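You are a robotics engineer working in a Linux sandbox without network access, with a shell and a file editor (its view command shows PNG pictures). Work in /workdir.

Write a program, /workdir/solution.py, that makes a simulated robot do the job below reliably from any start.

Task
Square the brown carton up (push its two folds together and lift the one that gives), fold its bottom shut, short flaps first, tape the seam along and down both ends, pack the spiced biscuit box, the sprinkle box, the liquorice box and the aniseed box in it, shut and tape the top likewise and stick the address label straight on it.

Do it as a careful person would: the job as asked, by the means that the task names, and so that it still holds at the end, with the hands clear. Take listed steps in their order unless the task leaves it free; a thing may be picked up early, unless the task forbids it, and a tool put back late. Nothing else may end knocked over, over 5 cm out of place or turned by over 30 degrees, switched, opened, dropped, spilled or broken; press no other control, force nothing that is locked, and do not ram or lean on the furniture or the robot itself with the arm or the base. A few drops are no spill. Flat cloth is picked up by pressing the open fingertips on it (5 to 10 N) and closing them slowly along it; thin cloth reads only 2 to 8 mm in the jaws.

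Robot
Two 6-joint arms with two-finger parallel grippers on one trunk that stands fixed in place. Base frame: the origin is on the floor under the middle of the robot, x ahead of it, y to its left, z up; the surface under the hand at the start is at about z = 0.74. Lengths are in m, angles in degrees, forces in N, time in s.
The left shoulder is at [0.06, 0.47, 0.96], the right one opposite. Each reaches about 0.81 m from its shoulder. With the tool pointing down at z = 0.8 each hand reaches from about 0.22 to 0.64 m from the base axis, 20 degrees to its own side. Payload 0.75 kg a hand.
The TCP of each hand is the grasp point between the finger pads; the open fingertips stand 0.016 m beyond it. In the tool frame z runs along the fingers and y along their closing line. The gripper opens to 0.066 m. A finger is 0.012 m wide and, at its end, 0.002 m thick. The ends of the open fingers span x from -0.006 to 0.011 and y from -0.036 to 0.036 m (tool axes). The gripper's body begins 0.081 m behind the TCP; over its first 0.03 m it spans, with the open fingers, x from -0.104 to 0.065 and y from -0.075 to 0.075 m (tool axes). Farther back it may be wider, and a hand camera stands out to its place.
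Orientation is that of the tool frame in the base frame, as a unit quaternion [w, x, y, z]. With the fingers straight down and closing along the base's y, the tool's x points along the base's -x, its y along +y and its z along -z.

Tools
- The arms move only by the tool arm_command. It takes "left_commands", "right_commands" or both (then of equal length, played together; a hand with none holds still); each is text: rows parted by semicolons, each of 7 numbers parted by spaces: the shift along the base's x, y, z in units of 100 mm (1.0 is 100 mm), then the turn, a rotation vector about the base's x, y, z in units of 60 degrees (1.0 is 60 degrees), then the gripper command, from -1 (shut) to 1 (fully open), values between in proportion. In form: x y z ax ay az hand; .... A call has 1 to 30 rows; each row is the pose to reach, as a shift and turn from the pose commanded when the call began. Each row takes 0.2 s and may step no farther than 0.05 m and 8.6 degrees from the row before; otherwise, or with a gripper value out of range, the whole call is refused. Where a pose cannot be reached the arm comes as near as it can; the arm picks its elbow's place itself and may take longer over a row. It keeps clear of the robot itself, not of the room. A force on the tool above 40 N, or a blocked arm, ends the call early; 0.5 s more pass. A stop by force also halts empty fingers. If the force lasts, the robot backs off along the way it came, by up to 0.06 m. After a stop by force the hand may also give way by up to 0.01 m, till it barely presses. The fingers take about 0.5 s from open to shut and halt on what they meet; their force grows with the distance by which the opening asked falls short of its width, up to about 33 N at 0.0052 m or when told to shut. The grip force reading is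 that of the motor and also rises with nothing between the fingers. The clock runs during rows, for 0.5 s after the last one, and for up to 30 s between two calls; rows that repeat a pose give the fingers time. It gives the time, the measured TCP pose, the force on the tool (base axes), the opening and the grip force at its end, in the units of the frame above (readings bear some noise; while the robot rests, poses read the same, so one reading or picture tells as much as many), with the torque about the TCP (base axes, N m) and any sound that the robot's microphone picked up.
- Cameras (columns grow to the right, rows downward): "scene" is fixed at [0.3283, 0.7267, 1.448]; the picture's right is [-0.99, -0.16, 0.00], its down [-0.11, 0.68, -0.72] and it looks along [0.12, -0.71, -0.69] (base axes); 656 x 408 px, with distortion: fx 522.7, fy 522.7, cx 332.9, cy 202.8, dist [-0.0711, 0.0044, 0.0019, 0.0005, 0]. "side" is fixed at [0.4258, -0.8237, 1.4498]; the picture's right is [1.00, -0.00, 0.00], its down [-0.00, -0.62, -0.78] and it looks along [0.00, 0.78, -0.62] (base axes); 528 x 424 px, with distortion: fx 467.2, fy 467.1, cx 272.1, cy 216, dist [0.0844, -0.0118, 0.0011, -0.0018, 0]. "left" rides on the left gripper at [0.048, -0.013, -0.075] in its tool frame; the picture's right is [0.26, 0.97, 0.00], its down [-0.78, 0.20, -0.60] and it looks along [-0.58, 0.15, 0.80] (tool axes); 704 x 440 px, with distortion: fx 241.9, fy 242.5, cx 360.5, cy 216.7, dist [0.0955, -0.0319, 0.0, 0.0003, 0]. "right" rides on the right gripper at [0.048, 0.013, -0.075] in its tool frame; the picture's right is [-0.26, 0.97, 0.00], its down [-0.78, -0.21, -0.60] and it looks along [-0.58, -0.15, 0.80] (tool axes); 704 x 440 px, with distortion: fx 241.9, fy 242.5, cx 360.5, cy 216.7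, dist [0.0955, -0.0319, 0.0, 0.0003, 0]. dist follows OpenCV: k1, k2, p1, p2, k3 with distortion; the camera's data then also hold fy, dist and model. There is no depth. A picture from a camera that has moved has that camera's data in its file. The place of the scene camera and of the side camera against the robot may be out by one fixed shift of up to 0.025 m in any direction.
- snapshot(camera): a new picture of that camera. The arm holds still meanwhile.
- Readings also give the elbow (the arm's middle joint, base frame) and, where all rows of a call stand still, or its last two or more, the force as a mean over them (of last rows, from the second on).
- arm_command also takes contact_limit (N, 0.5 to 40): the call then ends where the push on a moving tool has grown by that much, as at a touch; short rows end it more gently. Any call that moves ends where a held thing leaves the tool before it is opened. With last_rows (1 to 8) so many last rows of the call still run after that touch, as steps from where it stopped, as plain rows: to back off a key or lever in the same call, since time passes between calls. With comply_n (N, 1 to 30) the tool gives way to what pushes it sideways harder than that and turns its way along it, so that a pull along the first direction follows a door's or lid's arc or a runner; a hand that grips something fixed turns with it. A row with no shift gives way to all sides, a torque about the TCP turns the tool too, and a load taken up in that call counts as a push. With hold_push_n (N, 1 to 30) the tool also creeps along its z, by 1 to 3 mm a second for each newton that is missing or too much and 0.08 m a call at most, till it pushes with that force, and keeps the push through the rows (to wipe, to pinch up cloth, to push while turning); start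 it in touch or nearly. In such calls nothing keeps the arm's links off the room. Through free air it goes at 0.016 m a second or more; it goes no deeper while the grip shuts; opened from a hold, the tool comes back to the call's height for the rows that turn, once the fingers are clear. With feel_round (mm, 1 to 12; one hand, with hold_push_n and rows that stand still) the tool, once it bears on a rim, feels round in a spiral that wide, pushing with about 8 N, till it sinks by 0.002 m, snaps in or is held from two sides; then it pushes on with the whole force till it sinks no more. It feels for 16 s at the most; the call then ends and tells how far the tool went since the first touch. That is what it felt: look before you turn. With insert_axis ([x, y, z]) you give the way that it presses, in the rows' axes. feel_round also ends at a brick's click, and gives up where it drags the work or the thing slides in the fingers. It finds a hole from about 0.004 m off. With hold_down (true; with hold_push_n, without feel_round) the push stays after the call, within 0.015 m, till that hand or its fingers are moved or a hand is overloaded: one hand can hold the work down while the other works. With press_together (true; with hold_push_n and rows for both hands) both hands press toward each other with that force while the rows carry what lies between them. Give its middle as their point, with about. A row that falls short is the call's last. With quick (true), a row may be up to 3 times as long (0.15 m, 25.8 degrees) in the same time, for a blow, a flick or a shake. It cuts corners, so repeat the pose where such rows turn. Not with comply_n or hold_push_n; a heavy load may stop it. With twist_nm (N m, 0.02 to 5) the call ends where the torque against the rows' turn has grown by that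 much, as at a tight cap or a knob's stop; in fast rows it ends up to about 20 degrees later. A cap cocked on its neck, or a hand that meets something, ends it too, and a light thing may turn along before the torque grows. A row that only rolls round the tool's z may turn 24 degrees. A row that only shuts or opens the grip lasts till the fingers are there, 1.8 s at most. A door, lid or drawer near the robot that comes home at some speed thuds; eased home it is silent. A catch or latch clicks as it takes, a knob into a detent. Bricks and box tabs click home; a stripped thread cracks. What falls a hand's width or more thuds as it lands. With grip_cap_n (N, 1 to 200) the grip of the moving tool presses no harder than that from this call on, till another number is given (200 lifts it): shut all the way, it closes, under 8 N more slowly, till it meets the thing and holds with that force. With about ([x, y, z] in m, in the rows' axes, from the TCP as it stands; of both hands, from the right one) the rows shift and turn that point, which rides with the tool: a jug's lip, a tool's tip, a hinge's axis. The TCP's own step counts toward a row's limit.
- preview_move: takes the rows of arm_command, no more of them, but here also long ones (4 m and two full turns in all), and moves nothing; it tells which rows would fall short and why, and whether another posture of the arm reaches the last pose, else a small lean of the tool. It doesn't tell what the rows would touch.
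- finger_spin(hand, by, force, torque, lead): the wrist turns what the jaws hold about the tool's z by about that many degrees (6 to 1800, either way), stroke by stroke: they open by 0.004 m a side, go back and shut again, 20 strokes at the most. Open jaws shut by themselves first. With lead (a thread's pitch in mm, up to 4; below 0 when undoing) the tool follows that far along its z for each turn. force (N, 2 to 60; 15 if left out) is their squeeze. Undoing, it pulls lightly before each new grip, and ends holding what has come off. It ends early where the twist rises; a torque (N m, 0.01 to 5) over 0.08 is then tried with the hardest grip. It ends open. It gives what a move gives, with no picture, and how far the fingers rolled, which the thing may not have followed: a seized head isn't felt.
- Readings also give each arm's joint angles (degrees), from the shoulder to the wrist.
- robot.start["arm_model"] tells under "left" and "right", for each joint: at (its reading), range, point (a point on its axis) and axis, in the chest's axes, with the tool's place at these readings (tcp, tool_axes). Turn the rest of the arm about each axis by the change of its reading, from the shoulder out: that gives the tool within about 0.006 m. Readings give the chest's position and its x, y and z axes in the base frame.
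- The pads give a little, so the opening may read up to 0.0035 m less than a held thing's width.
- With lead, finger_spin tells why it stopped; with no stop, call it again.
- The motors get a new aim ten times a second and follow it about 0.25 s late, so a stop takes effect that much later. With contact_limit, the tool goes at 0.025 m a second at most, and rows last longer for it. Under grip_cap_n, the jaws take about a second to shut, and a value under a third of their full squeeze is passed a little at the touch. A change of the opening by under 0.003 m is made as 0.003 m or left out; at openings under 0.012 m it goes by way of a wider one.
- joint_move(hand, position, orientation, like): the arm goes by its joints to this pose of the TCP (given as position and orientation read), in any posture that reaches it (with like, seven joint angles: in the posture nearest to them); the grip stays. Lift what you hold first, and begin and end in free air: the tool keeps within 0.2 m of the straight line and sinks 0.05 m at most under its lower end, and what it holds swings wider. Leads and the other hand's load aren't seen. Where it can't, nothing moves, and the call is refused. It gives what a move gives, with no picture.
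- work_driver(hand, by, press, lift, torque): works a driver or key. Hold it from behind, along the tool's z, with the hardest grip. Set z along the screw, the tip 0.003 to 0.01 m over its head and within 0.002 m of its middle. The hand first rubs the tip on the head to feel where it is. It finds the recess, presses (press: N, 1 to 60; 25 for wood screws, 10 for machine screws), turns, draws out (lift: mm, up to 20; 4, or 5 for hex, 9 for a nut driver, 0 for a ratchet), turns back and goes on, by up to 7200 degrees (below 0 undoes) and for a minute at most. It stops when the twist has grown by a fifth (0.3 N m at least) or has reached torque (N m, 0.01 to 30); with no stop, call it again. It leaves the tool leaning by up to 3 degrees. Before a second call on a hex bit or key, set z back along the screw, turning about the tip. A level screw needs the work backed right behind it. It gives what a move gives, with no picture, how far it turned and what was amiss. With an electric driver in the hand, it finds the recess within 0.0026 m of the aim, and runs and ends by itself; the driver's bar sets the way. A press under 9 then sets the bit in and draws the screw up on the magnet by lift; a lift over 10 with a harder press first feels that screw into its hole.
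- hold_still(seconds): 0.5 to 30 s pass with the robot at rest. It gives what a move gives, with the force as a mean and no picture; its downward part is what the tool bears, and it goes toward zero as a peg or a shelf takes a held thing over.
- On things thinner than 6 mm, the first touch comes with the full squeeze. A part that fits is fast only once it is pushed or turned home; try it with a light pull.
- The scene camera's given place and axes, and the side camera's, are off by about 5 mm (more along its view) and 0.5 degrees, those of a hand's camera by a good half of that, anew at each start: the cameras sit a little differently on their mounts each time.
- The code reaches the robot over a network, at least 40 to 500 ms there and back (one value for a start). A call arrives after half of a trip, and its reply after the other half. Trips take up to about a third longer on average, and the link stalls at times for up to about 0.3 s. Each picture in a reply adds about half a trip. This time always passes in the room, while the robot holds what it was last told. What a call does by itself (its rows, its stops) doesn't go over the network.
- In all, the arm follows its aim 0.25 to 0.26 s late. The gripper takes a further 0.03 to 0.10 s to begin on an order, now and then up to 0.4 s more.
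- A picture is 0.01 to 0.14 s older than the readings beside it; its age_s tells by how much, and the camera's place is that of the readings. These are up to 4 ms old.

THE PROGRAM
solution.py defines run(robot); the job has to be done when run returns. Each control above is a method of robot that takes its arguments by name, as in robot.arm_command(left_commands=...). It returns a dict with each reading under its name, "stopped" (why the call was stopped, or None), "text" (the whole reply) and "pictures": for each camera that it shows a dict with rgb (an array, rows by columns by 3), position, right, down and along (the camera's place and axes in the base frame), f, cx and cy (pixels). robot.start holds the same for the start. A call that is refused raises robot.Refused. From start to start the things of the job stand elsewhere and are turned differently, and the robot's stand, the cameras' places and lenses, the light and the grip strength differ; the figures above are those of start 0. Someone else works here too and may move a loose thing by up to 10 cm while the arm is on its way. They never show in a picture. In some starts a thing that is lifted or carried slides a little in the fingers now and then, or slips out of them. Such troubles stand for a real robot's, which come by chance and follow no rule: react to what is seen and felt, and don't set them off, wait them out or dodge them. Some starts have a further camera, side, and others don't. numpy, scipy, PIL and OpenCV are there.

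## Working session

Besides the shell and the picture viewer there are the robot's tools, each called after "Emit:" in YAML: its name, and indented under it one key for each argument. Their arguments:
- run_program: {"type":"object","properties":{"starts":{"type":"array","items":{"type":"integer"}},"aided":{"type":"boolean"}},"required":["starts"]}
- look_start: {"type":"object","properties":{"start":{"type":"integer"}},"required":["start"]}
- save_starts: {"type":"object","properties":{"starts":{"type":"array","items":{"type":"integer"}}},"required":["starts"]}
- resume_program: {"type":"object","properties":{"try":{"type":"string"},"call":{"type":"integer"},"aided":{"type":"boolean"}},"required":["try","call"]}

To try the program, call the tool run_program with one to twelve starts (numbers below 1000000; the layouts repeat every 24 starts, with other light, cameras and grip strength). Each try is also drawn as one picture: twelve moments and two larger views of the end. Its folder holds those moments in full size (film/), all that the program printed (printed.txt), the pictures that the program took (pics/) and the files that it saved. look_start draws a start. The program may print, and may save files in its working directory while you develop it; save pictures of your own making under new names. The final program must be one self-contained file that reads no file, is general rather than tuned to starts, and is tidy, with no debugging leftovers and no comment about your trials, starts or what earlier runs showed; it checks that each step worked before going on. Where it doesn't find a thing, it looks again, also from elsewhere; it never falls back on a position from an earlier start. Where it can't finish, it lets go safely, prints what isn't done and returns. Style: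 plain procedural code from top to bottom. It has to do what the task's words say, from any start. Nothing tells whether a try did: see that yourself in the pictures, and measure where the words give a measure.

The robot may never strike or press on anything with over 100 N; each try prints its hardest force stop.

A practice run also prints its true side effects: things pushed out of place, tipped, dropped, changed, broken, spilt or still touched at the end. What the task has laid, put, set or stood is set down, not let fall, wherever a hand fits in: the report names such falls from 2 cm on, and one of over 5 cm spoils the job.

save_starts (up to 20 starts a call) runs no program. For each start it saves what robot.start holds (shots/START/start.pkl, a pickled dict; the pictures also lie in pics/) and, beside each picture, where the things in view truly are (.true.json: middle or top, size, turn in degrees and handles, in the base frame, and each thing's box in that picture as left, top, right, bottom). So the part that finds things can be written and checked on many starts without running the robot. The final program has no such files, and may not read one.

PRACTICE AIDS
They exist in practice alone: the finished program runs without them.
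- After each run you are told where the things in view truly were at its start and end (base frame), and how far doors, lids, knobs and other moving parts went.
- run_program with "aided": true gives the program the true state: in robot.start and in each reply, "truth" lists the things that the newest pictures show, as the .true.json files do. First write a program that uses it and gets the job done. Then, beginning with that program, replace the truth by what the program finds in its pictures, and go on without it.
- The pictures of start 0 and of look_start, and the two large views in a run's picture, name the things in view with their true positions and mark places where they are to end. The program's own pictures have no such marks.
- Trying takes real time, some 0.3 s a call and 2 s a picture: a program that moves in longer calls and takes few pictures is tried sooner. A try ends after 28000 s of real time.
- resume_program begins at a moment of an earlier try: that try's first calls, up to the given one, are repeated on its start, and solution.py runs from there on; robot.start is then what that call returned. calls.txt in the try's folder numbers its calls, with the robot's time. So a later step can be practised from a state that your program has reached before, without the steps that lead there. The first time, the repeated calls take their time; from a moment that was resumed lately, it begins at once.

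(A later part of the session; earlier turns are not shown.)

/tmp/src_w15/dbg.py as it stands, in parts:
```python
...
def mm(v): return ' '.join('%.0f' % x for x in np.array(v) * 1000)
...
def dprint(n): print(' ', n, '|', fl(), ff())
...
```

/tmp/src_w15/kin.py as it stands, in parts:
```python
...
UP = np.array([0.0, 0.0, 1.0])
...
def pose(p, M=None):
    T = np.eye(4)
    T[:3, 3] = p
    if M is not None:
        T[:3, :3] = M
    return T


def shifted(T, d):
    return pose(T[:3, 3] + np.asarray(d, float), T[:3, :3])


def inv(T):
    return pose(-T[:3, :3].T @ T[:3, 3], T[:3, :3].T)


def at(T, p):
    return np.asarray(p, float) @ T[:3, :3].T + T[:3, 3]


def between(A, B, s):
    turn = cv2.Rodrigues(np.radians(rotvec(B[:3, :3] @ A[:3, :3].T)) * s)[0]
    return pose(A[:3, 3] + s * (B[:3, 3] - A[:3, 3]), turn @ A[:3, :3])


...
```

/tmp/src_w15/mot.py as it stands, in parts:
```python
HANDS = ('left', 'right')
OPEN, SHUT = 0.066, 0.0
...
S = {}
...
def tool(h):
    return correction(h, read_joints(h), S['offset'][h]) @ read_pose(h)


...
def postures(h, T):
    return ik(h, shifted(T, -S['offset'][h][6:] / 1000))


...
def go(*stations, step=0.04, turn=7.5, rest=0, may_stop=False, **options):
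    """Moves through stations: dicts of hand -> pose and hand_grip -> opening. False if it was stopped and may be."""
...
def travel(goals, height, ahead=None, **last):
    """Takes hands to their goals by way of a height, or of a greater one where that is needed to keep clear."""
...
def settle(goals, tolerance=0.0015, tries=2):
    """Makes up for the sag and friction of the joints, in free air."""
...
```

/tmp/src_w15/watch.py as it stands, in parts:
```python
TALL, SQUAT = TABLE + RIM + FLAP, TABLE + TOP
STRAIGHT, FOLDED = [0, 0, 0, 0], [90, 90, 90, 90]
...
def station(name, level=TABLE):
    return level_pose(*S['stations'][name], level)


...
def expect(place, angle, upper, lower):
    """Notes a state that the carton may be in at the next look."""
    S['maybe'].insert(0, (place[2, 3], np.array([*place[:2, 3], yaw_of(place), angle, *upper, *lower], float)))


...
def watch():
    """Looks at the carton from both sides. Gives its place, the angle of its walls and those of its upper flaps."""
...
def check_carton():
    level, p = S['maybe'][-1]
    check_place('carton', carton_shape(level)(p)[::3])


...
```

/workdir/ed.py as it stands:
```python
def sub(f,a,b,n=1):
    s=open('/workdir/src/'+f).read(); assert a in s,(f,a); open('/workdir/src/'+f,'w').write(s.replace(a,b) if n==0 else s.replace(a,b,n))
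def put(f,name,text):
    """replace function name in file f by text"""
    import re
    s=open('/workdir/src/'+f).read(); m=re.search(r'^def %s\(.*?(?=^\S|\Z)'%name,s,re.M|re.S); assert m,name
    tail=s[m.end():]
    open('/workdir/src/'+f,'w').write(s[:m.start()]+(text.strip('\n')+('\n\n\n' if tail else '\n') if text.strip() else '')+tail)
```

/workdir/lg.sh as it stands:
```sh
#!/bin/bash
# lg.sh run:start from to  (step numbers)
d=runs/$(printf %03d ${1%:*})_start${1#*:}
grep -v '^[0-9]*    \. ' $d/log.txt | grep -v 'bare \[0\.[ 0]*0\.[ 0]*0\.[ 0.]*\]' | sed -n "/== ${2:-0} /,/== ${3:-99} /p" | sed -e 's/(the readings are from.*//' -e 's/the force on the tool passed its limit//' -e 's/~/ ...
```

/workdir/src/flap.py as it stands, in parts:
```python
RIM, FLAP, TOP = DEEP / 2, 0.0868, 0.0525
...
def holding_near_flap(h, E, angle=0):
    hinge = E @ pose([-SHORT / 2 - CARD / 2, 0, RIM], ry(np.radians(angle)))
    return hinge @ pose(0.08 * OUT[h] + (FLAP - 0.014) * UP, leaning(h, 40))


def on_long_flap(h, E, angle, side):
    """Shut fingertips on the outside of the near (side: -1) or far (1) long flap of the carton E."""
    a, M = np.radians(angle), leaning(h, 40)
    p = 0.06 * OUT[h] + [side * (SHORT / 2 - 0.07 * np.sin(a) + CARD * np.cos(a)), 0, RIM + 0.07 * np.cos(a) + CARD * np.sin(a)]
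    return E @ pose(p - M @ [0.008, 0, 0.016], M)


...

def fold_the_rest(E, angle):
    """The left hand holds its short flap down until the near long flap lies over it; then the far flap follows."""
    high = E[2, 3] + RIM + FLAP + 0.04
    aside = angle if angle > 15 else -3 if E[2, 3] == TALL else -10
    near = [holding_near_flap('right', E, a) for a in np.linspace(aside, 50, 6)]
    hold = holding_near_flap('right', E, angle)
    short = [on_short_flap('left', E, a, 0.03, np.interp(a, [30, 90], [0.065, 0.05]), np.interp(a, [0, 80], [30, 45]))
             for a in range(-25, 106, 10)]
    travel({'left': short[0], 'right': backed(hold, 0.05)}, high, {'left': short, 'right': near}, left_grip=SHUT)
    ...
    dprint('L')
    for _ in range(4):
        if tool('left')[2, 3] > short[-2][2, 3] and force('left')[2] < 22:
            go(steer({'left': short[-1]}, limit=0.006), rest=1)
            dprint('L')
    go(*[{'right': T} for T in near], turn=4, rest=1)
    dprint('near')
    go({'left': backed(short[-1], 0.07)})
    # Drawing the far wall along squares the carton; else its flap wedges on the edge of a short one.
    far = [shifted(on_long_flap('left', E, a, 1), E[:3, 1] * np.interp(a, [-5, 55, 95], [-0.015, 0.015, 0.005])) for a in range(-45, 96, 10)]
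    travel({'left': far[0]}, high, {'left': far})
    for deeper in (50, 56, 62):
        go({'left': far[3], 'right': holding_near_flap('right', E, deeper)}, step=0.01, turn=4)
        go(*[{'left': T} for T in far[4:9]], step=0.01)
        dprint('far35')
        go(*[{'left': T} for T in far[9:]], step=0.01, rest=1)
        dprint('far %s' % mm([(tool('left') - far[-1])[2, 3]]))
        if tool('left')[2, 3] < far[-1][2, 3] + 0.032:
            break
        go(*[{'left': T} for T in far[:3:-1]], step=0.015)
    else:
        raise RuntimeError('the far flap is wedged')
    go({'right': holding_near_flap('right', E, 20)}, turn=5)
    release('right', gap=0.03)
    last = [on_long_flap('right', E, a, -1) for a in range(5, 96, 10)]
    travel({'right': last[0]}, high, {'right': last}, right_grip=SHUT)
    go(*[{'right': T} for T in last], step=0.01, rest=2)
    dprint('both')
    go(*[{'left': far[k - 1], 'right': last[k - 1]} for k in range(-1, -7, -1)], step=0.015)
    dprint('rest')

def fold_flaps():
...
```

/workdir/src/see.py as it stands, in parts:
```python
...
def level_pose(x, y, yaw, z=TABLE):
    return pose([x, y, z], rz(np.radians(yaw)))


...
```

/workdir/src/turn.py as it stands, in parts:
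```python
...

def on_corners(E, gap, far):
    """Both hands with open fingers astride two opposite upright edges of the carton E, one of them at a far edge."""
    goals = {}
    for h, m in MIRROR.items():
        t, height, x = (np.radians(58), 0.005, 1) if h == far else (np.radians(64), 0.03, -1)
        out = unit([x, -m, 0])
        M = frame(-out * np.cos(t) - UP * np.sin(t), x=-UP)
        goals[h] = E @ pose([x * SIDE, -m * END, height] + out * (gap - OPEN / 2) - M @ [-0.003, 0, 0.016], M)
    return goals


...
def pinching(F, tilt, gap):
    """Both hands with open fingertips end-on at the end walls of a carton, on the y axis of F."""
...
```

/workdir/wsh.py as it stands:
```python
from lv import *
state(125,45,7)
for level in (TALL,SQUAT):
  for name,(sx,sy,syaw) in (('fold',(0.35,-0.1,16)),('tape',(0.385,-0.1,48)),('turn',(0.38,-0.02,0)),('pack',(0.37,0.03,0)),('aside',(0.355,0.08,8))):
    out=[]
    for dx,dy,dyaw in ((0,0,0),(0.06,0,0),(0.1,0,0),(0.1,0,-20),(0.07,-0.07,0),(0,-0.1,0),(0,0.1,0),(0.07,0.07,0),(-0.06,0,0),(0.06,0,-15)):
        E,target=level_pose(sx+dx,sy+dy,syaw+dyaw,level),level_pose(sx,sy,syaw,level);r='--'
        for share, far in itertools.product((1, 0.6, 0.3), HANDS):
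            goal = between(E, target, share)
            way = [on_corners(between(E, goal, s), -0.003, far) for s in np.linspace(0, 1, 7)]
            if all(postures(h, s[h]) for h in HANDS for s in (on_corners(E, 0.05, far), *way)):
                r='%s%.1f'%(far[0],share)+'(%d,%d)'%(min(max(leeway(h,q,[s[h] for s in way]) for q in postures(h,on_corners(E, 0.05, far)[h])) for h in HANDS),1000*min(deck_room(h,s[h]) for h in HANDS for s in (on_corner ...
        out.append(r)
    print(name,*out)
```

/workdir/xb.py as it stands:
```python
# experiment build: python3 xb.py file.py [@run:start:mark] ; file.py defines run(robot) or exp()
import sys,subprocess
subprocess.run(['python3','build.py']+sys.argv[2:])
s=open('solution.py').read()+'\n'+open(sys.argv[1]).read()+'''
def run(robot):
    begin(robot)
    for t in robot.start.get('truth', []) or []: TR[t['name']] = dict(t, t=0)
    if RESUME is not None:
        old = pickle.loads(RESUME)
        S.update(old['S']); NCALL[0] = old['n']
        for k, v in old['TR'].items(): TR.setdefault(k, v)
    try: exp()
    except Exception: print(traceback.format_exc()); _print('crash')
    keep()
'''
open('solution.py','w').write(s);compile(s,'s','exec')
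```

```bash
cd /workdir && python3 - <<'E'
from ed import *
put('turn.py','shove','''
def around_carton(E, gap, far):
    """The hands on two opposite edges of the carton or, where neither can reach a far edge, on its end walls."""
    return on_corners(E, gap, far) if far else pinching(E @ pose([-0.05, 0, 0.02]), 40, gap - 0.006)


def shove(E, goal):
    """Slides the carton from E to a goal."""
    for far in (*HANDS, None):
        way = [around_carton(between(E, goal, s), -0.003, far) for s in np.linspace(0, 1, 7)]
        before = around_carton(E, 0.05, far)
        if all(postures(h, s[h]) for h in HANDS for s in (before, *way)):
            break
    travel(before, E[2, 3] + 0.15, {h: [s[h] for s in way] for h in HANDS}, left_grip=OPEN, right_grip=OPEN)
    settle(before, 0.003)
    check_carton()
    expect(goal, 0, *S['maybe'][0][1][4:].reshape(2, 4))
    go(around_carton(E, 0.015, far), dict(way[0], step=0.007), rest=1)
    dprint('caged %s' % far)
    go(*way[1:], step=0.015, turn=6, rest=2)
    dprint('shoved')
    go(dict(around_carton(goal, 0.015, far), step=0.007), around_carton(goal, 0.05, far))
''')
s=open('wsh.py').read()
s=s.replace("for share, far in itertools.product((1, 0.6, 0.3), HANDS):","for share, far in itertools.product((1,), (*HANDS,None)):").replace('on_corners','around_carton').replace("'%s%.1f'%(far[0],share)","str(far)[0]")
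open('wsh.py','w').write(s)
E
python3 wsh.py
cat > x1.py <<'E'
def exp():
    S.update(end='bottom', what='fold')
    S['maybe'] = []
    expect(level_pose(0.413, -0.102, 3, TALL), 0, [20, -8, 80, 80], STRAIGHT)
    E = watch()[0]
    shove(E, level_pose(0.36, -0.05, 5, TALL))
    E = watch()[0]
    shove(E, level_pose(0.46, -0.05, 10, TALL))
    E = watch()[0]
    shove(E, station('fold', TALL))
    E = watch()[0]
    fold_flaps()
    fold_flaps()
E
python3 xb.py x1.py @125:45:7
```

```text
fold l(19,68) l(19,85) N(9,52) r(18,59) N(9,52) l(6,67) l(26,68) l(26,85) l(11,38) r(23,59)
tape l(30,114) l(30,117) l(30,117) l(14,117) l(25,117) l(29,115) l(30,113) l(30,117) l(30,71) l(28,117)
turn l(18,66) N(30,91) N(30,91) r(25,88) N(30,91) r(27,69) l(21,66) N(30,91) l(21,40) r(27,88)
pack l(27,59) N(28,82) N(28,82) r(21,78) N(28,82) l(11,58) l(29,59) l(15,77) l(29,40) r(22,78)
aside l(30,60) l(30,77) l(20,77) N(14,63) l(21,77) l(28,60) l(30,60) l(30,77) l(30,40) N(14,63)
fold l(12,29) l(13,51) l(1,51) r(13,12) N(12,15) l(4,28) l(14,30) l(16,51) l(3,0) r(17,12)
tape l(28,114) l(29,118) l(24,118) l(9,118) l(18,118) l(22,115) l(28,114) l(29,118) l(21,55) l(21,118)
turn l(12,25) N(29,88) N(29,88) r(18,54) r(6,54) r(20,31) l(15,26) N(29,88) l(15,-6) r(20,54)
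pack l(19,21) l(4,40) N(26,79) r(15,45) r(3,45) l(6,21) l(22,22) l(9,40) l(21,-14) r(16,45)
aside l(20,23) l(22,40) l(14,40) N(12,44) l(15,40) l(12,23) l(24,23) l(24,40) l(20,-9) l(5,34)
resume 125_start45 144
```

Emit:
resume_program:
  try: "127_start45"
  call: 83
  aided: true

```text
start 45: the program ran to its end; ended at 140 s after 10 calls; force stops 0; side effects: none; picture: runs/128_start45/film.png
truly, at the start (base frame, m): brown carton middle [0.315, 0.009, 0.742], turned -99.0 degrees; spiced biscuit box middle [0.248, 0.309, 0.76], turned 88.0 degrees; brown carton inside top [0.271, 0.016, 0.828], turned -99.0 degrees; sprinkle box middle [0.342, 0.218, 0.76], turned 107.0 degrees; liquorice box middle [0.471, 0.274, 0.755], turned 111.0 degrees; aniseed box middle [0.523, 0.135, 0.756], turned 73.0 degrees; address label middle [0.673, -0.387, 0.815], turned -75.0 degrees; brown carton back wall middle [0.29, -0.159, 0.752], turned to 178.0 degrees (shut 90.0, open 0.0); brown carton back top flap middle [0.382, -0.173, 0.752], turned to 0.0 degrees (shut 90.0, open 0.0); brown carton front top flap middle [0.408, -0.005, 0.742], turned to 0.0 degrees (shut 90.0, open 0.0); brown carton left wall middle [0.32, 0.044, 0.749], turned to 2.0 degrees (shut 90.0, open 0.0); brown carton left top flap middle [0.409, 0.03, 0.749], turned to 0.0 degrees (shut 90.0, open 0.0); brown carton back bottom flap middle [0.197, -0.145, 0.752], turned to 0.0 degrees (shut 90.0, open 0.0); brown carton front bottom flap middle [0.222, 0.023, 0.742], turned to 0.0 degrees (shut 90.0, open 0.0); brown carton left bottom flap middle [0.232, 0.057, 0.749], turned to 0.0 degrees (shut 90.0, open 0.0); blue tape gun middle [0.415, -0.436, 0.769], turned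 -12.0 degrees
truly, at the end (base frame, m): brown carton middle [0.362, 0.036, 0.742], turned -90.0 degrees; spiced biscuit box middle [0.248, 0.309, 0.76], turned 88.0 degrees; brown carton inside top [0.317, 0.037, 0.828], turned -90.0 degrees; sprinkle box middle [0.381, 0.364, 0.76], turned -139.0 degrees; liquorice box middle [0.471, 0.274, 0.755], turned 111.0 degrees; aniseed box middle [0.497, 0.42, 0.756], turned 144.0 degrees; address label middle [0.673, -0.387, 0.815], turned -75.0 degrees; blue tape gun middle [0.415, -0.436, 0.769], turned -12.0 degrees; brown carton right top flap middle [0.45, -0.169, 0.745], turned to -0.0 degrees (shut 90.0, open 0.0); brown carton left top flap middle [0.452, 0.071, 0.749], turned to 0.0 degrees (shut 90.0, open 0.0); brown carton right wall middle [0.36, -0.169, 0.745], turned to 2.0 degrees (shut 90.0, open 0.0); brown carton left wall middle [0.362, 0.072, 0.749], turned to 2.0 degrees (shut 90.0, open 0.0); brown carton back top flap middle [0.454, -0.134, 0.752], turned to 0.0 degrees (shut 90.0, open 0.0); brown carton back wall middle [0.36, -0.133, 0.752], turned to 178.0 degrees (shut 90.0, open 0.0); brown carton front top flap middle [0.456, 0.036, 0.742], turned to 0.0 degrees (shut 90.0, open 0.0); brown carton left bottom flap middle [0.272, 0.072, 0.749], turned to 0.0 degrees (shut 90.0, open 0.0)
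truly, parts that move: brown carton back wall turns from 90 (shut) to 0 (open) degrees: 178 at the start, 178 to 178 on the way, 178 at the end; brown carton back top flap turns from 90 (shut) to 0 (open) degrees: 0 at the start, 0 to 0 on the way, 0 at the end; brown carton front top flap turns from 90 (shut) to 0 (open) degrees: 0 at the start, 0 to 0 on the way, 0 at the end; brown carton left wall turns from 90 (shut) to 0 (open) degrees: 2 at the start, 2 to 2 on the way, 2 at the end; brown carton left top flap turns from 90 (shut) to 0 (open) degrees: 0 at the start, 0 to 0 on the way, 0 at the end; brown carton back bottom flap turns from 90 (shut) to 0 (open) degrees: 0 at the start, 0 to 0 on the way, 0 at the end; brown carton front bottom flap turns from 90 (shut) to 0 (open) degrees: 0 at the start, 0 to 0.1 on the way, 0.1 at the end; brown carton left bottom flap turns from 90 (shut) to 0 (open) degrees: 0 at the start, 0 to 0 on the way, 0 at the end
crash
```

```bash
cd /workdir && head -5 runs/127_start45/calls.txt | cut -c1-100; wc -l runs/127_start45/calls.txt; cut -c1-150 runs/128_start45/log.txt | head -50
```

```text
1 3.2 s arm_command
2 3.3 s snapshot
3 3.5 s snapshot
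4 3.6 s snapshot
5 3.7 s snapshot
370 runs/127_start45/calls.txt
149   watch q0.33 tall [418 -93] y-0 a-8 [ 18 -10  44  80] ERR -33 -116 y-0.6 | C[362 36 742] y-90 t0 w2 L0~ R-0~ F-1~ B0~ F[-6  1 -1][-7 -1 -2]
154   watch q0.27 tall [403 40] y1 a-3 [ 14 -16  49  16] ERR -49 7 y0.3 | C[362 36 742] y-90 t0 w2 L0 R-0~ F-1~ B0~ F[ 6 -2  2][6 1 3]
154 Traceback (most recent call last):
  File "solution.py", line 2347, in run
    try: exp()
         ~~~^^
  File "solution.py", line 2330, in exp
    E = watch()[0]
        ~~~~~^^
  File "solution.py", line 2099, in watch
    raise RuntimeError('the carton cannot be made out')
RuntimeError: the carton cannot be made out
```

Emit:
resume_program:
  try: "127_start45"
  call: 232
  aided: true

```text
start 45: the program ran to its end; ended at 505 s after 85 calls; force stops 0; side effects: none; picture: runs/129_start45/film.png
truly, at the start (base frame, m): brown carton middle [0.315, 0.009, 0.742], turned -99.0 degrees; spiced biscuit box middle [0.248, 0.309, 0.76], turned 88.0 degrees; brown carton inside top [0.271, 0.016, 0.828], turned -99.0 degrees; sprinkle box middle [0.342, 0.218, 0.76], turned 107.0 degrees; liquorice box middle [0.471, 0.274, 0.755], turned 111.0 degrees; aniseed box middle [0.523, 0.135, 0.756], turned 73.0 degrees; address label middle [0.673, -0.387, 0.815], turned -75.0 degrees; brown carton back wall middle [0.29, -0.159, 0.752], turned to 178.0 degrees (shut 90.0, open 0.0); brown carton back top flap middle [0.382, -0.173, 0.752], turned to 0.0 degrees (shut 90.0, open 0.0); brown carton front top flap middle [0.408, -0.005, 0.742], turned to 0.0 degrees (shut 90.0, open 0.0); brown carton left wall middle [0.32, 0.044, 0.749], turned to 2.0 degrees (shut 90.0, open 0.0); brown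 carton left top flap middle [0.409, 0.03, 0.749], turned to 0.0 degrees (shut 90.0, open 0.0); brown carton back bottom flap middle [0.197, -0.145, 0.752], turned to 0.0 degrees (shut 90.0, open 0.0); brown carton front bottom flap middle [0.222, 0.023, 0.742], turned to 0.0 degrees (shut 90.0, open 0.0); brown carton left bottom flap middle [0.232, 0.057, 0.749], turned to 0.0 degrees (shut 90.0, open 0.0); blue tape gun middle [0.415, -0.436, 0.769], turned -12.0 degrees
truly, at the end (base frame, m): brown carton middle [0.268, -0.135, 0.876], turned -71.0 degrees; spiced biscuit box middle [0.248, 0.309, 0.76], turned 88.0 degrees; brown carton inside top [0.35, -0.107, 0.921], turned -71.0 degrees; sprinkle box middle [0.381, 0.364, 0.76], turned -139.0 degrees; liquorice box middle [0.471, 0.274, 0.755], turned 111.0 degrees; aniseed box middle [0.497, 0.42, 0.756], turned 144.0 degrees; address label middle [0.673, -0.387, 0.815], turned -75.0 degrees; brown carton left wall middle [0.31, 0.009, 0.876], turned to 90.5 degrees (shut 90.0, open 0.0); brown carton right wall middle [0.389, -0.221, 0.876], turned to 90.5 degrees (shut 90.0, open 0.0); brown carton right bottom flap middle [0.375, -0.181, 0.925], turned to 87.3 degrees (shut 90.0, open 0.0); brown carton left bottom flap middle [0.324, -0.032, 0.926], turned to 86.0 degrees (shut 90.0, open 0.0); brown carton back wall middle [0.431, -0.077, 0.876], turned to 89.5 degrees (shut 90.0, open 0.0); brown carton front bottom flap middle [0.295, -0.126, 0.959], turned to 42.8 degrees (shut 90.0, open 0.0); brown carton left top flap middle [0.31, 0.009, 0.787], turned to 0.0 degrees (shut 90.0, open 0.0); brown carton back bottom flap middle [0.411, -0.084, 0.965], turned to 28.8 degrees (shut 90.0, open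 0.0); brown carton right top flap middle [0.389, -0.221, 0.787], turned to 0.0 degrees (shut 90.0, open 0.0)
truly, parts that move: brown carton back wall turns from 90 (shut) to 0 (open) degrees: 178 at the start, 89.1 to 178 on the way, 89.5 at the end; brown carton back top flap turns from 90 (shut) to 0 (open) degrees: 0 at the start, -4 to 2 on the way, 0.1 at the end; brown carton front top flap turns from 90 (shut) to 0 (open) degrees: 0 at the start, -1.1 to 1.5 on the way, 0.4 at the end; brown carton left wall turns from 90 (shut) to 0 (open) degrees: 2 at the start, 2 to 90.9 on the way, 90.5 at the end; brown carton left top flap turns from 90 (shut) to 0 (open) degrees: 0 at the start, 0 to 0 on the way, 0 at the end; brown carton back bottom flap turns from 90 (shut) to 0 (open) degrees: 0 at the start, -15.5 to 60 on the way, 28.8 at the end; brown carton front bottom flap turns from 90 (shut) to 0 (open) degrees: 0 at the start, -2.8 to 89.2 on the way, 42.8 at the end; brown carton left bottom flap turns from 90 (shut) to 0 (open) degrees: 0 at the start, 0 to 101.3 on the way, 86 at the end
```

```bash
cd /workdir && cut -c1-150 runs/129_start45/log.txt | head -50
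```

```text
149   watch q0.89 tall [414 -102] y3 a-0 [20 -8 78 80] ERR -2 -1 y-0.0 | C[325 -107 876] y-87 t90 w90 L82 R85 F22 B-8 F[-8  4 -3][-7  0 -4]
155   bare [0. 0. 0. 0.] | C[325 -107 876] y-87 t90 w90 L82 R85 F22 B-8 F[ 1 -1  1][-11  -4  -1]
156   caged right | C[329 -110 876] y-87 t90 w90 L82 R85 F22 B-8 F[-5  7 -1][10  2  0]
157   shoved | C[276 -59 876] y-87 t90 w90 L82 R85 F22 B-7 F[ 4 -5 -1][ 9  4 -1]
163   watch q0.87 tall [366 -52] y3 a-0 [20 -6 20 80] ERR -1 3 y-0.5 | C[276 -59 876] y-87 t90 w90 L82 R85 F22 B-7 F[-5  1 -3][5 1 3]
169   bare [0. 0. 0. 0.] | C[276 -59 876] y-87 t90 w90 L82 R85 F22 B-7~ F[ 0 -1  2][0 0 2]
170   caged None | C[277 -62 876] y-87 t90 w90 L82 R85 F22 B-7~ F[-4 10  1][-4 -8  0]
171   shoved | C[278 -86 876] y-82 t90 w90 L82 R85 F22~ B-7 F[-5  8  0][-5 -5  0]
177   watch q0.84 tall [367 -73] y8 a-0 [18 -6 17 80] ERR -1 1 y-0.5 | C[278 -86 876] y-82 t90 w90 L82 R85 F22 B-7 F[-8  2 -4][-8  0 -4]
184   bare [0. 0. 0. 0.] | C[278 -86 876] y-82 t90 w90 L82 R85 F22 B-7 F[ 4 -2 -2][ 0  1 -1]
185   caged left | C[281 -88 876] y-82 t90 w90 L82 R85 F22 B-4 F[-1  3  2][-4 -5 -1]
186   shoved | C[267 -132 877] y-73 t90 w90 L82 R85 F21 B-4 F[ 7 -5 -2][1 2 0]
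192   watch q0.86 tall [351 -107] y17 a-1 [21 -5 14 77] ERR -4 0 y-0.1 | C[267 -133 876] y-73 t90 w90 L82 R85 F21 B-4 F[ 6 -4  2][-6  0 -3]
197   bare [0. 0. 0. 0.] | C[267 -133 876] y-73 t90 w90 L82 R85 F21 B-4 F[0 0 1][2 1 2]
201   grasp 2.5 | C[266 -133 877] y-74 t90 w90 L82 R85 F21 B-4 F[0 1 0][4 1 1]
202   L | C[267 -141 878] y-72 t90 w90 L93 R84 F21 B-6 F[ 0 -1  5][ 0  1 -2]
203   L | C[267 -141 878] y-72 t90 w90 L101 R84 F20 B-6 F[ 1 -2  4][ 0  1 -3]
204   near | C[265 -136 878] y-72 t90 w88 L101 R86 F48 B-6 F[ 2 -1  5][-7 -2  0]
208   far35 | C[263 -143 878] y-68 t90 w90 L87 R87 F48 B15 F[ 9 -5  4][-5 -1  1]
209   far 23 | C[262 -146 877] y-67 t90 w90 L88 R88 F48 B57 F[ 4  2 12][-5 -3  0]
213   both | C[253 -184 876] y-52 t90 w91 L90 R90 F89 B31 F[2 1 4][-1  1  5]
214   rest | C[252 -185 876] y-52 t90 w91 L86 R88 F44 B29 F[-4  6 -1][6 2 1]
219   watch q0.78 tall [321 -127] y38 a-0 [63 33 74  7] ERR -4 3 y0.1 | C[252 -185 876] y-52 t90 w91 L86 R88 F44 B29 F[ 5 -3  1][-6  0 -3]
226   bare [0. 0. 0. 0.] | C[252 -185 876] y-52 t90 w91 L86 R88 F44 B29 F[ 2 -4 -1][1 0 2]
227   caged left | C[253 -187 876] y-52 t90 w91 L86 R87 F43 B29 F[-4  6  0][-4 -3  0]
228   shoved | C[268 -136 876] y-71 t90 w90 L86 R87 F43 B29 F[-6  6  0][ 3  1 -1]
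```

```bash
cd /workdir && python3 - <<'E'
from ed import *
sub('turn.py',"40, gap - 0.006)","40, np.interp(gap, [-0.003, 0.015, 0.05], [-0.018, 0.01, 0.04]))")
s=open('src/flap.py').read()
a=s.index("    # Drawing the far wall along squares");b=s.index("    go({'right': holding_near_flap('right', E, 20)}, turn=5)")
s=s[:a]+"""    fold_far_flap(E, high)
"""+s[b:]
s=s.replace("    fold_far_flap(E, high)\n","    far = fold_far_flap(E, high)\n")
s=s.replace("def fold_the_rest(","""def fold_far_flap(E, high):
    \"\"\"The left fingertips lay the far flap down while the right hand holds the near one. Gives their way.\"\"\"
    for held, lead in ((50, 0.008), (56, 0.014), (62, 0.02)):
        # Drawing the far wall along squares the carton; else its flap wedges on the edge of a short one.
        far = [shifted(on_long_flap('left', E, a, 1), E[:3, :2] @ [np.interp(a, [-5, 25, 75, 95], [0, -lead, -lead, -0.004]),
                                                                   np.interp(a, [-5, 35, 75], [-0.005, 0.012, 0])]) for a in range(-45, 96, 10)]
        if held == 50:
            travel({'left': far[0]}, high, {'left': far})
        go({'left': far[3], 'right': holding_near_flap('right', E, held)}, step=0.01, turn=4)
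        for k in (4, 7, 10):
            go(*[{'left': T} for T in far[k:k + 3]], step=0.01)
            dprint('far%d %s' % (10 * k - 25, mm(at(inv(E) @ tool('left'), [0, 0, 0.016]) - RIM * UP)))
        go(*[{'left': T} for T in far[13:]], step=0.01, rest=1)
        dprint('far %s %s' % (mm([(tool('left') - far[-1])[2, 3]]), mm(at(inv(E) @ tool('left'), [0, 0, 0.016]) - RIM * UP)))
        if tool('left')[2, 3] < far[-1][2, 3] + 0.018:
            return far
        go(*[{'left': T} for T in far[:3:-1]], step=0.015)
    raise RuntimeError('the far flap does not go down')


def fold_the_rest(""")
open('src/flap.py','w').write(s)
E
sed -n '/^def fold_far_flap/,$p' src/flap.py | head -70; python3 build.py stop=8 @125:45:7
```

```text
def fold_far_flap(E, high):
    """The left fingertips lay the far flap down while the right hand holds the near one. Gives their way."""
    for held, lead in ((50, 0.008), (56, 0.014), (62, 0.02)):
        # Drawing the far wall along squares the carton; else its flap wedges on the edge of a short one.
        far = [shifted(on_long_flap('left', E, a, 1), E[:3, :2] @ [np.interp(a, [-5, 25, 75, 95], [0, -lead, -lead, -0.004]),
                                                                   np.interp(a, [-5, 35, 75], [-0.005, 0.012, 0])]) for a in range(-45, 96, 10)]
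        if held == 50:
            travel({'left': far[0]}, high, {'left': far})
        go({'left': far[3], 'right': holding_near_flap('right', E, held)}, step=0.01, turn=4)
        for k in (4, 7, 10):
            go(*[{'left': T} for T in far[k:k + 3]], step=0.01)
            dprint('far%d %s' % (10 * k - 25, mm(at(inv(E) @ tool('left'), [0, 0, 0.016]) - RIM * UP)))
        go(*[{'left': T} for T in far[13:]], step=0.01, rest=1)
        dprint('far %s %s' % (mm([(tool('left') - far[-1])[2, 3]]), mm(at(inv(E) @ tool('left'), [0, 0, 0.016]) - RIM * UP)))
        if tool('left')[2, 3] < far[-1][2, 3] + 0.018:
            return far
        go(*[{'left': T} for T in far[:3:-1]], step=0.015)
    raise RuntimeError('the far flap does not go down')


def fold_the_rest(E, angle):
    """The left hand holds its short flap down until the near long flap lies over it; then the far flap follows."""
    high = E[2, 3] + RIM + FLAP + 0.04
    aside = angle if angle > 15 else -3 if E[2, 3] == TALL else -10
    near = [holding_near_flap('right', E, a) for a in np.linspace(aside, 50, 6)]
    hold = holding_near_flap('right', E, angle)
    short = [on_short_flap('left', E, a, 0.03, np.interp(a, [30, 90], [0.065, 0.05]), np.interp(a, [0, 80], [30, 45]))
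             for a in range(-25, 106, 10)]
    travel({'left': short[0], 'right': backed(hold, 0.05)}, high, {'left': short, 'right': near}, left_grip=SHUT)
    check_carton()
    grasp('right', hold, CARD)
    expect(E, 0, [50, 50, 85, 85], STRAIGHT if E[2, 3] == TALL else FOLDED)
    go({'right': near[0], 'turn': 4}, *[{'left': T} for T in short], step=0.01, rest=1)
    dprint('L')
    for _ in range(4):
        if tool('left')[2, 3] > short[-2][2, 3] and force('left')[2] < 22:
            go(steer({'left': short[-1]}, limit=0.006), rest=1)
            dprint('L')
    go(*[{'right': T} for T in near], turn=4, rest=1)
    dprint('near')
    go({'left': backed(short[-1], 0.07)})
    far = fold_far_flap(E, high)
    go({'right': holding_near_flap('right', E, 20)}, turn=5)
    release('right', gap=0.03)
    last = [on_long_flap('right', E, a, -1) for a in range(5, 96, 10)]
    travel({'right': last[0]}, high, {'right': last}, right_grip=SHUT)
    go(*[{'right': T} for T in last], step=0.01, rest=2)
    dprint('both')
    go(*[{'left': far[k - 1], 'right': last[k - 1]} for k in range(-1, -7, -1)], step=0.015)
    dprint('rest')


def fold_flaps():
    E, shear, flaps = watch()
    if min(flaps[:2]) > 37:
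        return True
    if not bring_to('fold' if E[2, 3] == TALL else 'pack', 0.045):
        return False
    if max(flaps[:2]) < 12:
        E = E @ pose([0, -SHORT / 2 * np.sin(np.radians(shear)), 0])
        overbend_right_flap(E, max(flaps[0], -20))
        expect(E, 0, [flaps[0], flaps[1], flaps[2], 85], STRAIGHT if E[2, 3] == TALL else FOLDED)
        E, _, flaps = watch()
    fold_the_rest(E, np.clip(flaps[0], -20, 50))
    return False
resume 125_start45 144
```

Emit:
resume_program:
  try: "125_start45"
  call: 144
  aided: true

```text
start 45: the program ran to its end; ended at 326 s after 58 calls; force stops 0; side effects: none; picture: runs/130_start45/film.png
truly, at the start (base frame, m): brown carton middle [0.315, 0.009, 0.742], turned -99.0 degrees; spiced biscuit box middle [0.248, 0.309, 0.76], turned 88.0 degrees; brown carton inside top [0.271, 0.016, 0.828], turned -99.0 degrees; sprinkle box middle [0.342, 0.218, 0.76], turned 107.0 degrees; liquorice box middle [0.471, 0.274, 0.755], turned 111.0 degrees; aniseed box middle [0.523, 0.135, 0.756], turned 73.0 degrees; address label middle [0.673, -0.387, 0.815], turned -75.0 degrees; brown carton back wall middle [0.29, -0.159, 0.752], turned to 178.0 degrees (shut 90.0, open 0.0); brown carton back top flap middle [0.382, -0.173, 0.752], turned to 0.0 degrees (shut 90.0, open 0.0); brown carton front top flap middle [0.408, -0.005, 0.742], turned to 0.0 degrees (shut 90.0, open 0.0); brown carton left wall middle [0.32, 0.044, 0.749], turned to 2.0 degrees (shut 90.0, open 0.0); brown carton left top flap middle [0.409, 0.03, 0.749], turned to 0.0 degrees (shut 90.0, open 0.0); brown carton back bottom flap middle [0.197, -0.145, 0.752], turned to 0.0 degrees (shut 90.0, open 0.0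); brown carton front bottom flap middle [0.222, 0.023, 0.742], turned to 0.0 degrees (shut 90.0, open 0.0); brown carton left bottom flap middle [0.232, 0.057, 0.749], turned to 0.0 degrees (shut 90.0, open 0.0); blue tape gun middle [0.415, -0.436, 0.769], turned -12.0 degrees
truly, at the end (base frame, m): brown carton middle [0.236, -0.119, 0.876], turned -62.0 degrees; spiced biscuit box middle [0.248, 0.309, 0.76], turned 88.0 degrees; sprinkle box middle [0.381, 0.364, 0.76], turned -139.0 degrees; liquorice box middle [0.471, 0.274, 0.755], turned 111.0 degrees; aniseed box middle [0.497, 0.42, 0.756], turned 144.0 degrees; address label middle [0.673, -0.387, 0.815], turned -75.0 degrees; brown carton right bottom flap middle [0.35, -0.149, 0.925], turned to 87.5 degrees (shut 90.0, open 0.0); brown carton right wall middle [0.37, -0.187, 0.876], turned to 89.4 degrees (shut 90.0, open 0.0); brown carton front bottom flap middle [0.263, -0.105, 0.958], turned to 44.2 degrees (shut 90.0, open 0.0); brown carton back bottom flap middle [0.363, -0.054, 0.957], turned to 46.9 degrees (shut 90.0, open 0.0); brown carton right top flap middle [0.37, -0.187, 0.787], turned to 0.0 degrees (shut 90.0, open 0.0); brown carton back wall middle [0.391, -0.04, 0.876], turned to 90.6 degrees (shut 90.0, open 0.0); blue tape gun middle [0.415, -0.436, 0.769], turned -12.0 degrees; brown carton left bottom flap middle [0.277, -0.01, 0.925], turned to 87.3 degrees (shut 90.0, open 0.0); brown carton left wall middle [0.257, 0.029, 0.876], turned to 89.4 degrees (shut 90.0, open 0.0); brown carton front top flap middle [0.237, -0.118, 0.783], turned to 1.2 degrees (shut 90.0, open 0.0)
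truly, parts that move: brown carton back wall turns from 90 (shut) to 0 (open) degrees: 178 at the start, 90.3 to 178 on the way, 90.6 at the end; brown carton back top flap turns from 90 (shut) to 0 (open) degrees: 0 at the start, -0.9 to 0.8 on the way, 0.2 at the end; brown carton front top flap turns from 90 (shut) to 0 (open) degrees: 0 at the start, 0 to 1.2 on the way, 1.2 at the end; brown carton left wall turns from 90 (shut) to 0 (open) degrees: 2 at the start, 2 to 89.7 on the way, 89.4 at the end; brown carton left top flap turns from 90 (shut) to 0 (open) degrees: 0 at the start, 0 to 0 on the way, 0 at the end; brown carton back bottom flap turns from 90 (shut) to 0 (open) degrees: 0 at the start, -7 to 81.1 on the way, 46.9 at the end; brown carton front bottom flap turns from 90 (shut) to 0 (open) degrees: 0 at the start, -2.6 to 90 on the way, 44.2 at the end; brown carton left bottom flap turns from 90 (shut) to 0 (open) degrees: 0 at the start, 0 to 97.6 on the way, 87.3 at the end
```

```bash
cd /workdir && ./lg.sh 130:45 7 8 | cut -c1-150 | tail -n +10 | head -40
```

```text
177 L | C[253 -106 877] y-76 t90 w87 L77 R79 F-3 B-7 F[0 -1 12][2 0 0]
178 L | C[251 -106 877] y-74 t90 w88 L96 R79 F-3 B-7 F[0 1 5][4 1 -1]
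179 near | C[250 -105 876] y-71 t90 w88 L98 R85 F46 B-6 F[1 2 5][-6 -3 1]
183 far15 78 58 77 | C[244 -110 878] y-68 t90 w88 L89 R85 F48 B6 F[8 -5 2][-5 -3 1]
184 far45 45 64 70 | C[241 -112 877] y-66 t90 w89 L88 R86 F48 B25 F[4 2 7][-5 -3 0]
185 far75 31 53 43 | C[242 -113 877] y-66 t90 w89 L88 R88 F48 B50 F[4 3 9][-4 -4 0]
186 far 16 22 51 19 | C[242 -112 877] y-67 t90 w89 L89 R89 F48 B78 F[1 0 6][-4 -2 1]
190 both | C[240 -109 876] y-67 t90 w89 L90 R90 F90 B81 F[2 1 6][-1 0 6]
191 rest | C[236 -119 876] y-62 t90 w89 L87 R88 F44 B47 F[0 -1 -3][4 3 -1]
196 watch q0.85 tall [314 -79] y28 a-2 [44 47 75 76] ERR -4 1 y-0.5 | C[236 -119 876] y-62 t90 w89 L87 R88 F44 B47 F[0 0 -2][-5 0 -4]
```

```bash
cd /workdir && python3 - <<'E'
from ed import *
put('flap.py','fold_far_flap','''
def fold_far_flap(E, high):
    """The left fingertips lay the far flap down while the right hand holds the near one. Gives their way."""
    for held, lead in ((50, 0.008), (56, 0.014), (62, 0.02)):
        # Drawing the far wall along squares the carton; else its flap wedges on the edge of a short one.
        far = [shifted(on_long_flap('left', E, a, 1), np.interp(a, [-5, 25, 75, 95], [0, -lead, -lead, -0.004]) * E[:3, 0]
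                       + np.interp(a, [-5, 35, 75], [-0.005, 0.012, 0]) * E[:3, 1]) for a in range(-45, 96, 10)]
        if held == 50:
            travel({'left': far[0]}, high, {'left': far})
        go({'left': far[3], 'right': holding_near_flap('right', E, held)}, *[{'left': T} for T in far[4:]], step=0.01, turn=4, rest=1)
        dprint('far %s' % mm(at(inv(E), tool('left')[:3, 3]) - at(inv(E), far[-1][:3, 3])))
        if np.linalg.norm((tool('left') - far[-1])[:3, 3]) < 0.028:
            return far
        go(*[{'left': T} for T in far[:3:-1]], step=0.015)
    raise RuntimeError('the far flap does not go down')
''')
E
cat > x1.py <<'E'
def exp():
    S.update(end='bottom', what='fold')
    S['maybe'] = []
    expect(level_pose(0.413, -0.102, 3, TALL), 0, [20, -8, 80, 80], STRAIGHT)
    E = watch()[0]
    shove(E, level_pose(0.47, -0.08, 8, TALL))
    E = watch()[0]
    shove(E, station('fold', TALL))
    for _ in range(4):
        if fold_flaps(): break
E
python3 xb.py x1.py @125:45:7
```

```text
resume 125_start45 144
```

Emit:
resume_program:
  try: "127_start45"
  call: 232
  aided: true

```text
start 45: the program ran to its end; ended at 476 s after 55 calls; force stops 0; side effects: parcel front bottom is still touched; picture: runs/131_start45/film.png
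truly, at the start (base frame, m): brown carton middle [0.315, 0.009, 0.742], turned -99.0 degrees; spiced biscuit box middle [0.248, 0.309, 0.76], turned 88.0 degrees; brown carton inside top [0.271, 0.016, 0.828], turned -99.0 degrees; sprinkle box middle [0.342, 0.218, 0.76], turned 107.0 degrees; liquorice box middle [0.471, 0.274, 0.755], turned 111.0 degrees; aniseed box middle [0.523, 0.135, 0.756], turned 73.0 degrees; address label middle [0.673, -0.387, 0.815], turned -75.0 degrees; brown carton back wall middle [0.29, -0.159, 0.752], turned to 178.0 degrees (shut 90.0, open 0.0); brown carton back top flap middle [0.382, -0.173, 0.752], turned to 0.0 degrees (shut 90.0, open 0.0); brown carton front top flap middle [0.408, -0.005, 0.742], turned to 0.0 degrees (shut 90.0, open 0.0); brown carton left wall middle [0.32, 0.044, 0.749], turned to 2.0 degrees (shut 90.0, open 0.0); brown carton left top flap middle [0.409, 0.03, 0.749], turned to 0.0 degrees (shut 90.0, open 0.0); brown carton back bottom flap middle [0.197, -0.145, 0.752], turned to 0.0 degrees (shut 90.0, open 0.0); brown carton front bottom flap middle [0.222, 0.023, 0.742], turned to 0.0 degrees (shut 90.0, open 0.0); brown carton left bottom flap middle [0.232, 0.057, 0.749], turned to 0.0 degrees (shut 90.0, open 0.0); blue tape gun middle [0.415, -0.436, 0.769], turned -12.0 degrees
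truly, at the end (base frame, m): brown carton middle [0.256, -0.144, 0.878], turned -64.0 degrees; spiced biscuit box middle [0.248, 0.309, 0.76], turned 88.0 degrees; brown carton inside top [0.333, -0.105, 0.922], turned -64.0 degrees; sprinkle box middle [0.381, 0.364, 0.76], turned -139.0 degrees; liquorice box middle [0.471, 0.274, 0.755], turned 111.0 degrees; aniseed box middle [0.497, 0.42, 0.756], turned 144.0 degrees; address label middle [0.673, -0.387, 0.815], turned -75.0 degrees; brown carton right bottom flap middle [0.368, -0.175, 0.926], turned to 88.3 degrees (shut 90.0, open 0.0); brown carton back bottom flap middle [0.389, -0.075, 0.964], turned to 33.7 degrees (shut 90.0, open 0.0); brown carton front bottom flap middle [0.29, -0.127, 0.95], turned to 60.6 degrees (shut 90.0, open 0.0); brown carton right wall middle [0.387, -0.214, 0.878], turned to 90.5 degrees (shut 90.0, open 0.0); brown carton back wall middle [0.411, -0.065, 0.877], turned to 89.5 degrees (shut 90.0, open 0.0); brown carton left bottom flap middle [0.299, -0.034, 0.926], turned to 87.7 degrees (shut 90.0, open 0.0); brown carton right top flap middle [0.387, -0.215, 0.788], turned to 0.0 degrees (shut 90.0, open 0.0); brown carton front top flap middle [0.256, -0.144, 0.784], turned to 1.1 degrees (shut 90.0, open 0.0); brown carton left wall middle [0.279, 0.005, 0.877], turned to 90.5 degrees (shut 90.0, open 0.0)
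truly, parts that move: brown carton back wall turns from 90 (shut) to 0 (open) degrees: 178 at the start, 89.4 to 178 on the way, 89.5 at the end; brown carton back top flap turns from 90 (shut) to 0 (open) degrees: 0 at the start, -4.3 to 0.4 on the way, -0.3 at the end; brown carton front top flap turns from 90 (shut) to 0 (open) degrees: 0 at the start, 0 to 1.1 on the way, 1.1 at the end; brown carton left wall turns from 90 (shut) to 0 (open) degrees: 2 at the start, 2 to 90.6 on the way, 90.5 at the end; brown carton left top flap turns from 90 (shut) to 0 (open) degrees: 0 at the start, 0 to 0 on the way, 0 at the end; brown carton back bottom flap turns from 90 (shut) to 0 (open) degrees: 0 at the start, -8.2 to 68.9 on the way, 33.7 at the end; brown carton front bottom flap turns from 90 (shut) to 0 (open) degrees: 0 at the start, 0 to 60.6 on the way, 60.6 at the end; brown carton left bottom flap turns from 90 (shut) to 0 (open) degrees: 0 at the start, 0 to 100.6 on the way, 87.7 at the end
crash
```

```bash
cd /workdir; grep -v bare runs/131_start45/log.txt | cut -c1-150 | head -40
```

```text
149   watch q0.88 tall [415 -102] y3 a-0 [20 -7 79 80] ERR -2 -0 y-0.0 | C[325 -107 876] y-87 t90 w90 L82 R85 F22 B-8 F[-8  4 -3][-7  0 -4]
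157   caged None | C[326 -113 876] y-88 t90 w90 L82 R85 F22 B-8~ F[-5 18  0][ -4 -14   0]
158   shoved | C[330 -107 876] y-84 t90 w90 L82 R85 F22 B-8 F[-2 10  2][ -5 -10   0]
164   watch q0.85 tall [421 -94] y6 a1 [17 -5 20 80] ERR 0 -0 y0.1 | C[330 -105 876] y-84 t90 w90 L82 R85 F22 B-8 F[-8  3 -4][-5  1 -2]
172   caged right | C[337 -108 876] y-84 t90 w90 L82 R85 F22 B-7 F[-4  7  0][ 7  1 -2]
173   shoved | C[269 -122 876] y-77 t90 w90 L82 R85 F22 B-7 F[ 0  3 -1][10  3  0]
179   watch q0.85 tall [354 -102] y14 a-1 [21 -8 15 75] ERR -4 -1 y-0.1 | C[269 -122 876] y-76 t90 w90 L82 R85 F22 B-7 F[ 0 -1 -2][6 0 2]
188   grasp 2.5 | C[266 -123 877] y-76 t90 w91 L81 R85 F21 B-7 F[0 0 1][-3 -2  0]
189   L | C[268 -129 877] y-75 t90 w91 L82 R85 F21 B-8 F[-2  2 12][-3  0  0]
190   L | C[268 -129 877] y-75 t90 w90 L100 R84 F21 B-8 F[ 1 -1  6][-3  0  0]
191   near | C[266 -127 876] y-75 t90 w89 L101 R87 F48 B-8 F[1 0 3][-6 -1  0]
194   far 21 -2 19 | C[261 -137 877] y-69 t90 w90 L88 R88 F48 B69 F[ 4  0 10][-5 -2  0]
196   far 33 -3 30 | C[260 -142 876] y-68 t90 w90 L88 R88 F54 B41 F[ 6  1 15][-7 -4 -1]
198   far 30 -3 29 | C[259 -140 876] y-67 t90 w90 L88 R88 F59 B43 F[ 6  1 14][-9 -3  0]
199 Traceback (most recent call last):
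  File "solution.py", line 2347, in run
    try: exp()
         ~~~^^
  File "solution.py", line 2338, in exp
    if fold_flaps(): break
       ~~~~~~~~~~^^
  File "solution.py", line 1061, in fold_flaps
    fold_the_rest(E, np.clip(flaps[0], -20, 50))
    ~~~~~~~~~~~~~^^^^^^^^^^^^^^^^^^^^^^^^^^^^^^^
  File "solution.py", line 1039, in fold_the_rest
    far = fold_far_flap(E, high)
  File "solution.py", line 1015, in fold_far_flap
    raise RuntimeError('the far flap does not go down')
RuntimeError: the far flap does not go down
```

```bash
cd /workdir && python3 - <<'E'
from ed import *
put('flap.py','fold_far_flap','''
def fold_far_flap(E, high):
    """The left fingertips lay the far flap down while the right hand holds the near one. Gives their way."""
    angles = range(-45, 96, 10)
    arc = [on_long_flap('left', E, a, 1) for a in angles]
    travel({'left': arc[0]}, high, {'left': arc})
    for lead in (0.02, 0.032, 0.04):
        # The aim runs ahead since the arms give sideways. Drawing the wall along keeps its flap off the edge of a short one.
        far = [shifted(T, np.interp(a, [-5, 25, 65, 95], [0, -lead, -lead, 0.012 - lead]) * E[:3, 0]
                       + np.interp(a, [-5, 35, 75], [-0.005, 0.01, 0]) * E[:3, 1]) for T, a in zip(arc, angles)]
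        go(*[{'left': T} for T in far[3:10]], step=0.01)
        dprint('far45 %s' % mm(at(inv(E) @ tool('left'), [0, 0, 0.016]) - RIM * UP))
        go(*[{'left': T} for T in far[10:]], step=0.01, rest=1)
        dprint('far %s' % mm(at(inv(E), tool('left')[:3, 3]) - at(inv(E), arc[-1][:3, 3])))
        if np.linalg.norm((tool('left') - arc[-1])[:3, 3]) < 0.025:
            break
    return far
''')
sub('flap.py',"""    for lead in (0.02, 0.032, 0.04):
""","""    far = []
    for lead in (0.02, 0.032, 0.04):
        back = far[:3:-1]
""")
sub('flap.py',"for T in far[3:10]]","for T in back + far[3:10]]")
E
cat > x1.py <<'E'
_ac = around_carton
def exp():
    global around_carton
    S.update(end='bottom', what='fold')
    S['maybe'] = []
    expect(level_pose(0.413, -0.102, 3, TALL), 0, [20, -8, 80, 80], STRAIGHT)
    E = watch()[0]
    around_carton = lambda E, gap, far: _ac(E, gap, None)
    _d = dprint
    globals()['dprint'] = lambda n: _d(n + ' L' + mm(tool('left')[:3, 3]) + ' R' + mm(tool('right')[:3, 3]) + ' aimL' + mm(S['aim']['left'][:3, 3]))
    shove(E, station('fold', TALL))
    globals()['dprint'] = _d
    around_carton = _ac
    for _ in range(4):
        if fold_flaps(): break
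E
python3 xb.py x1.py @125:45:7
```

```text
resume 125_start45 144
```

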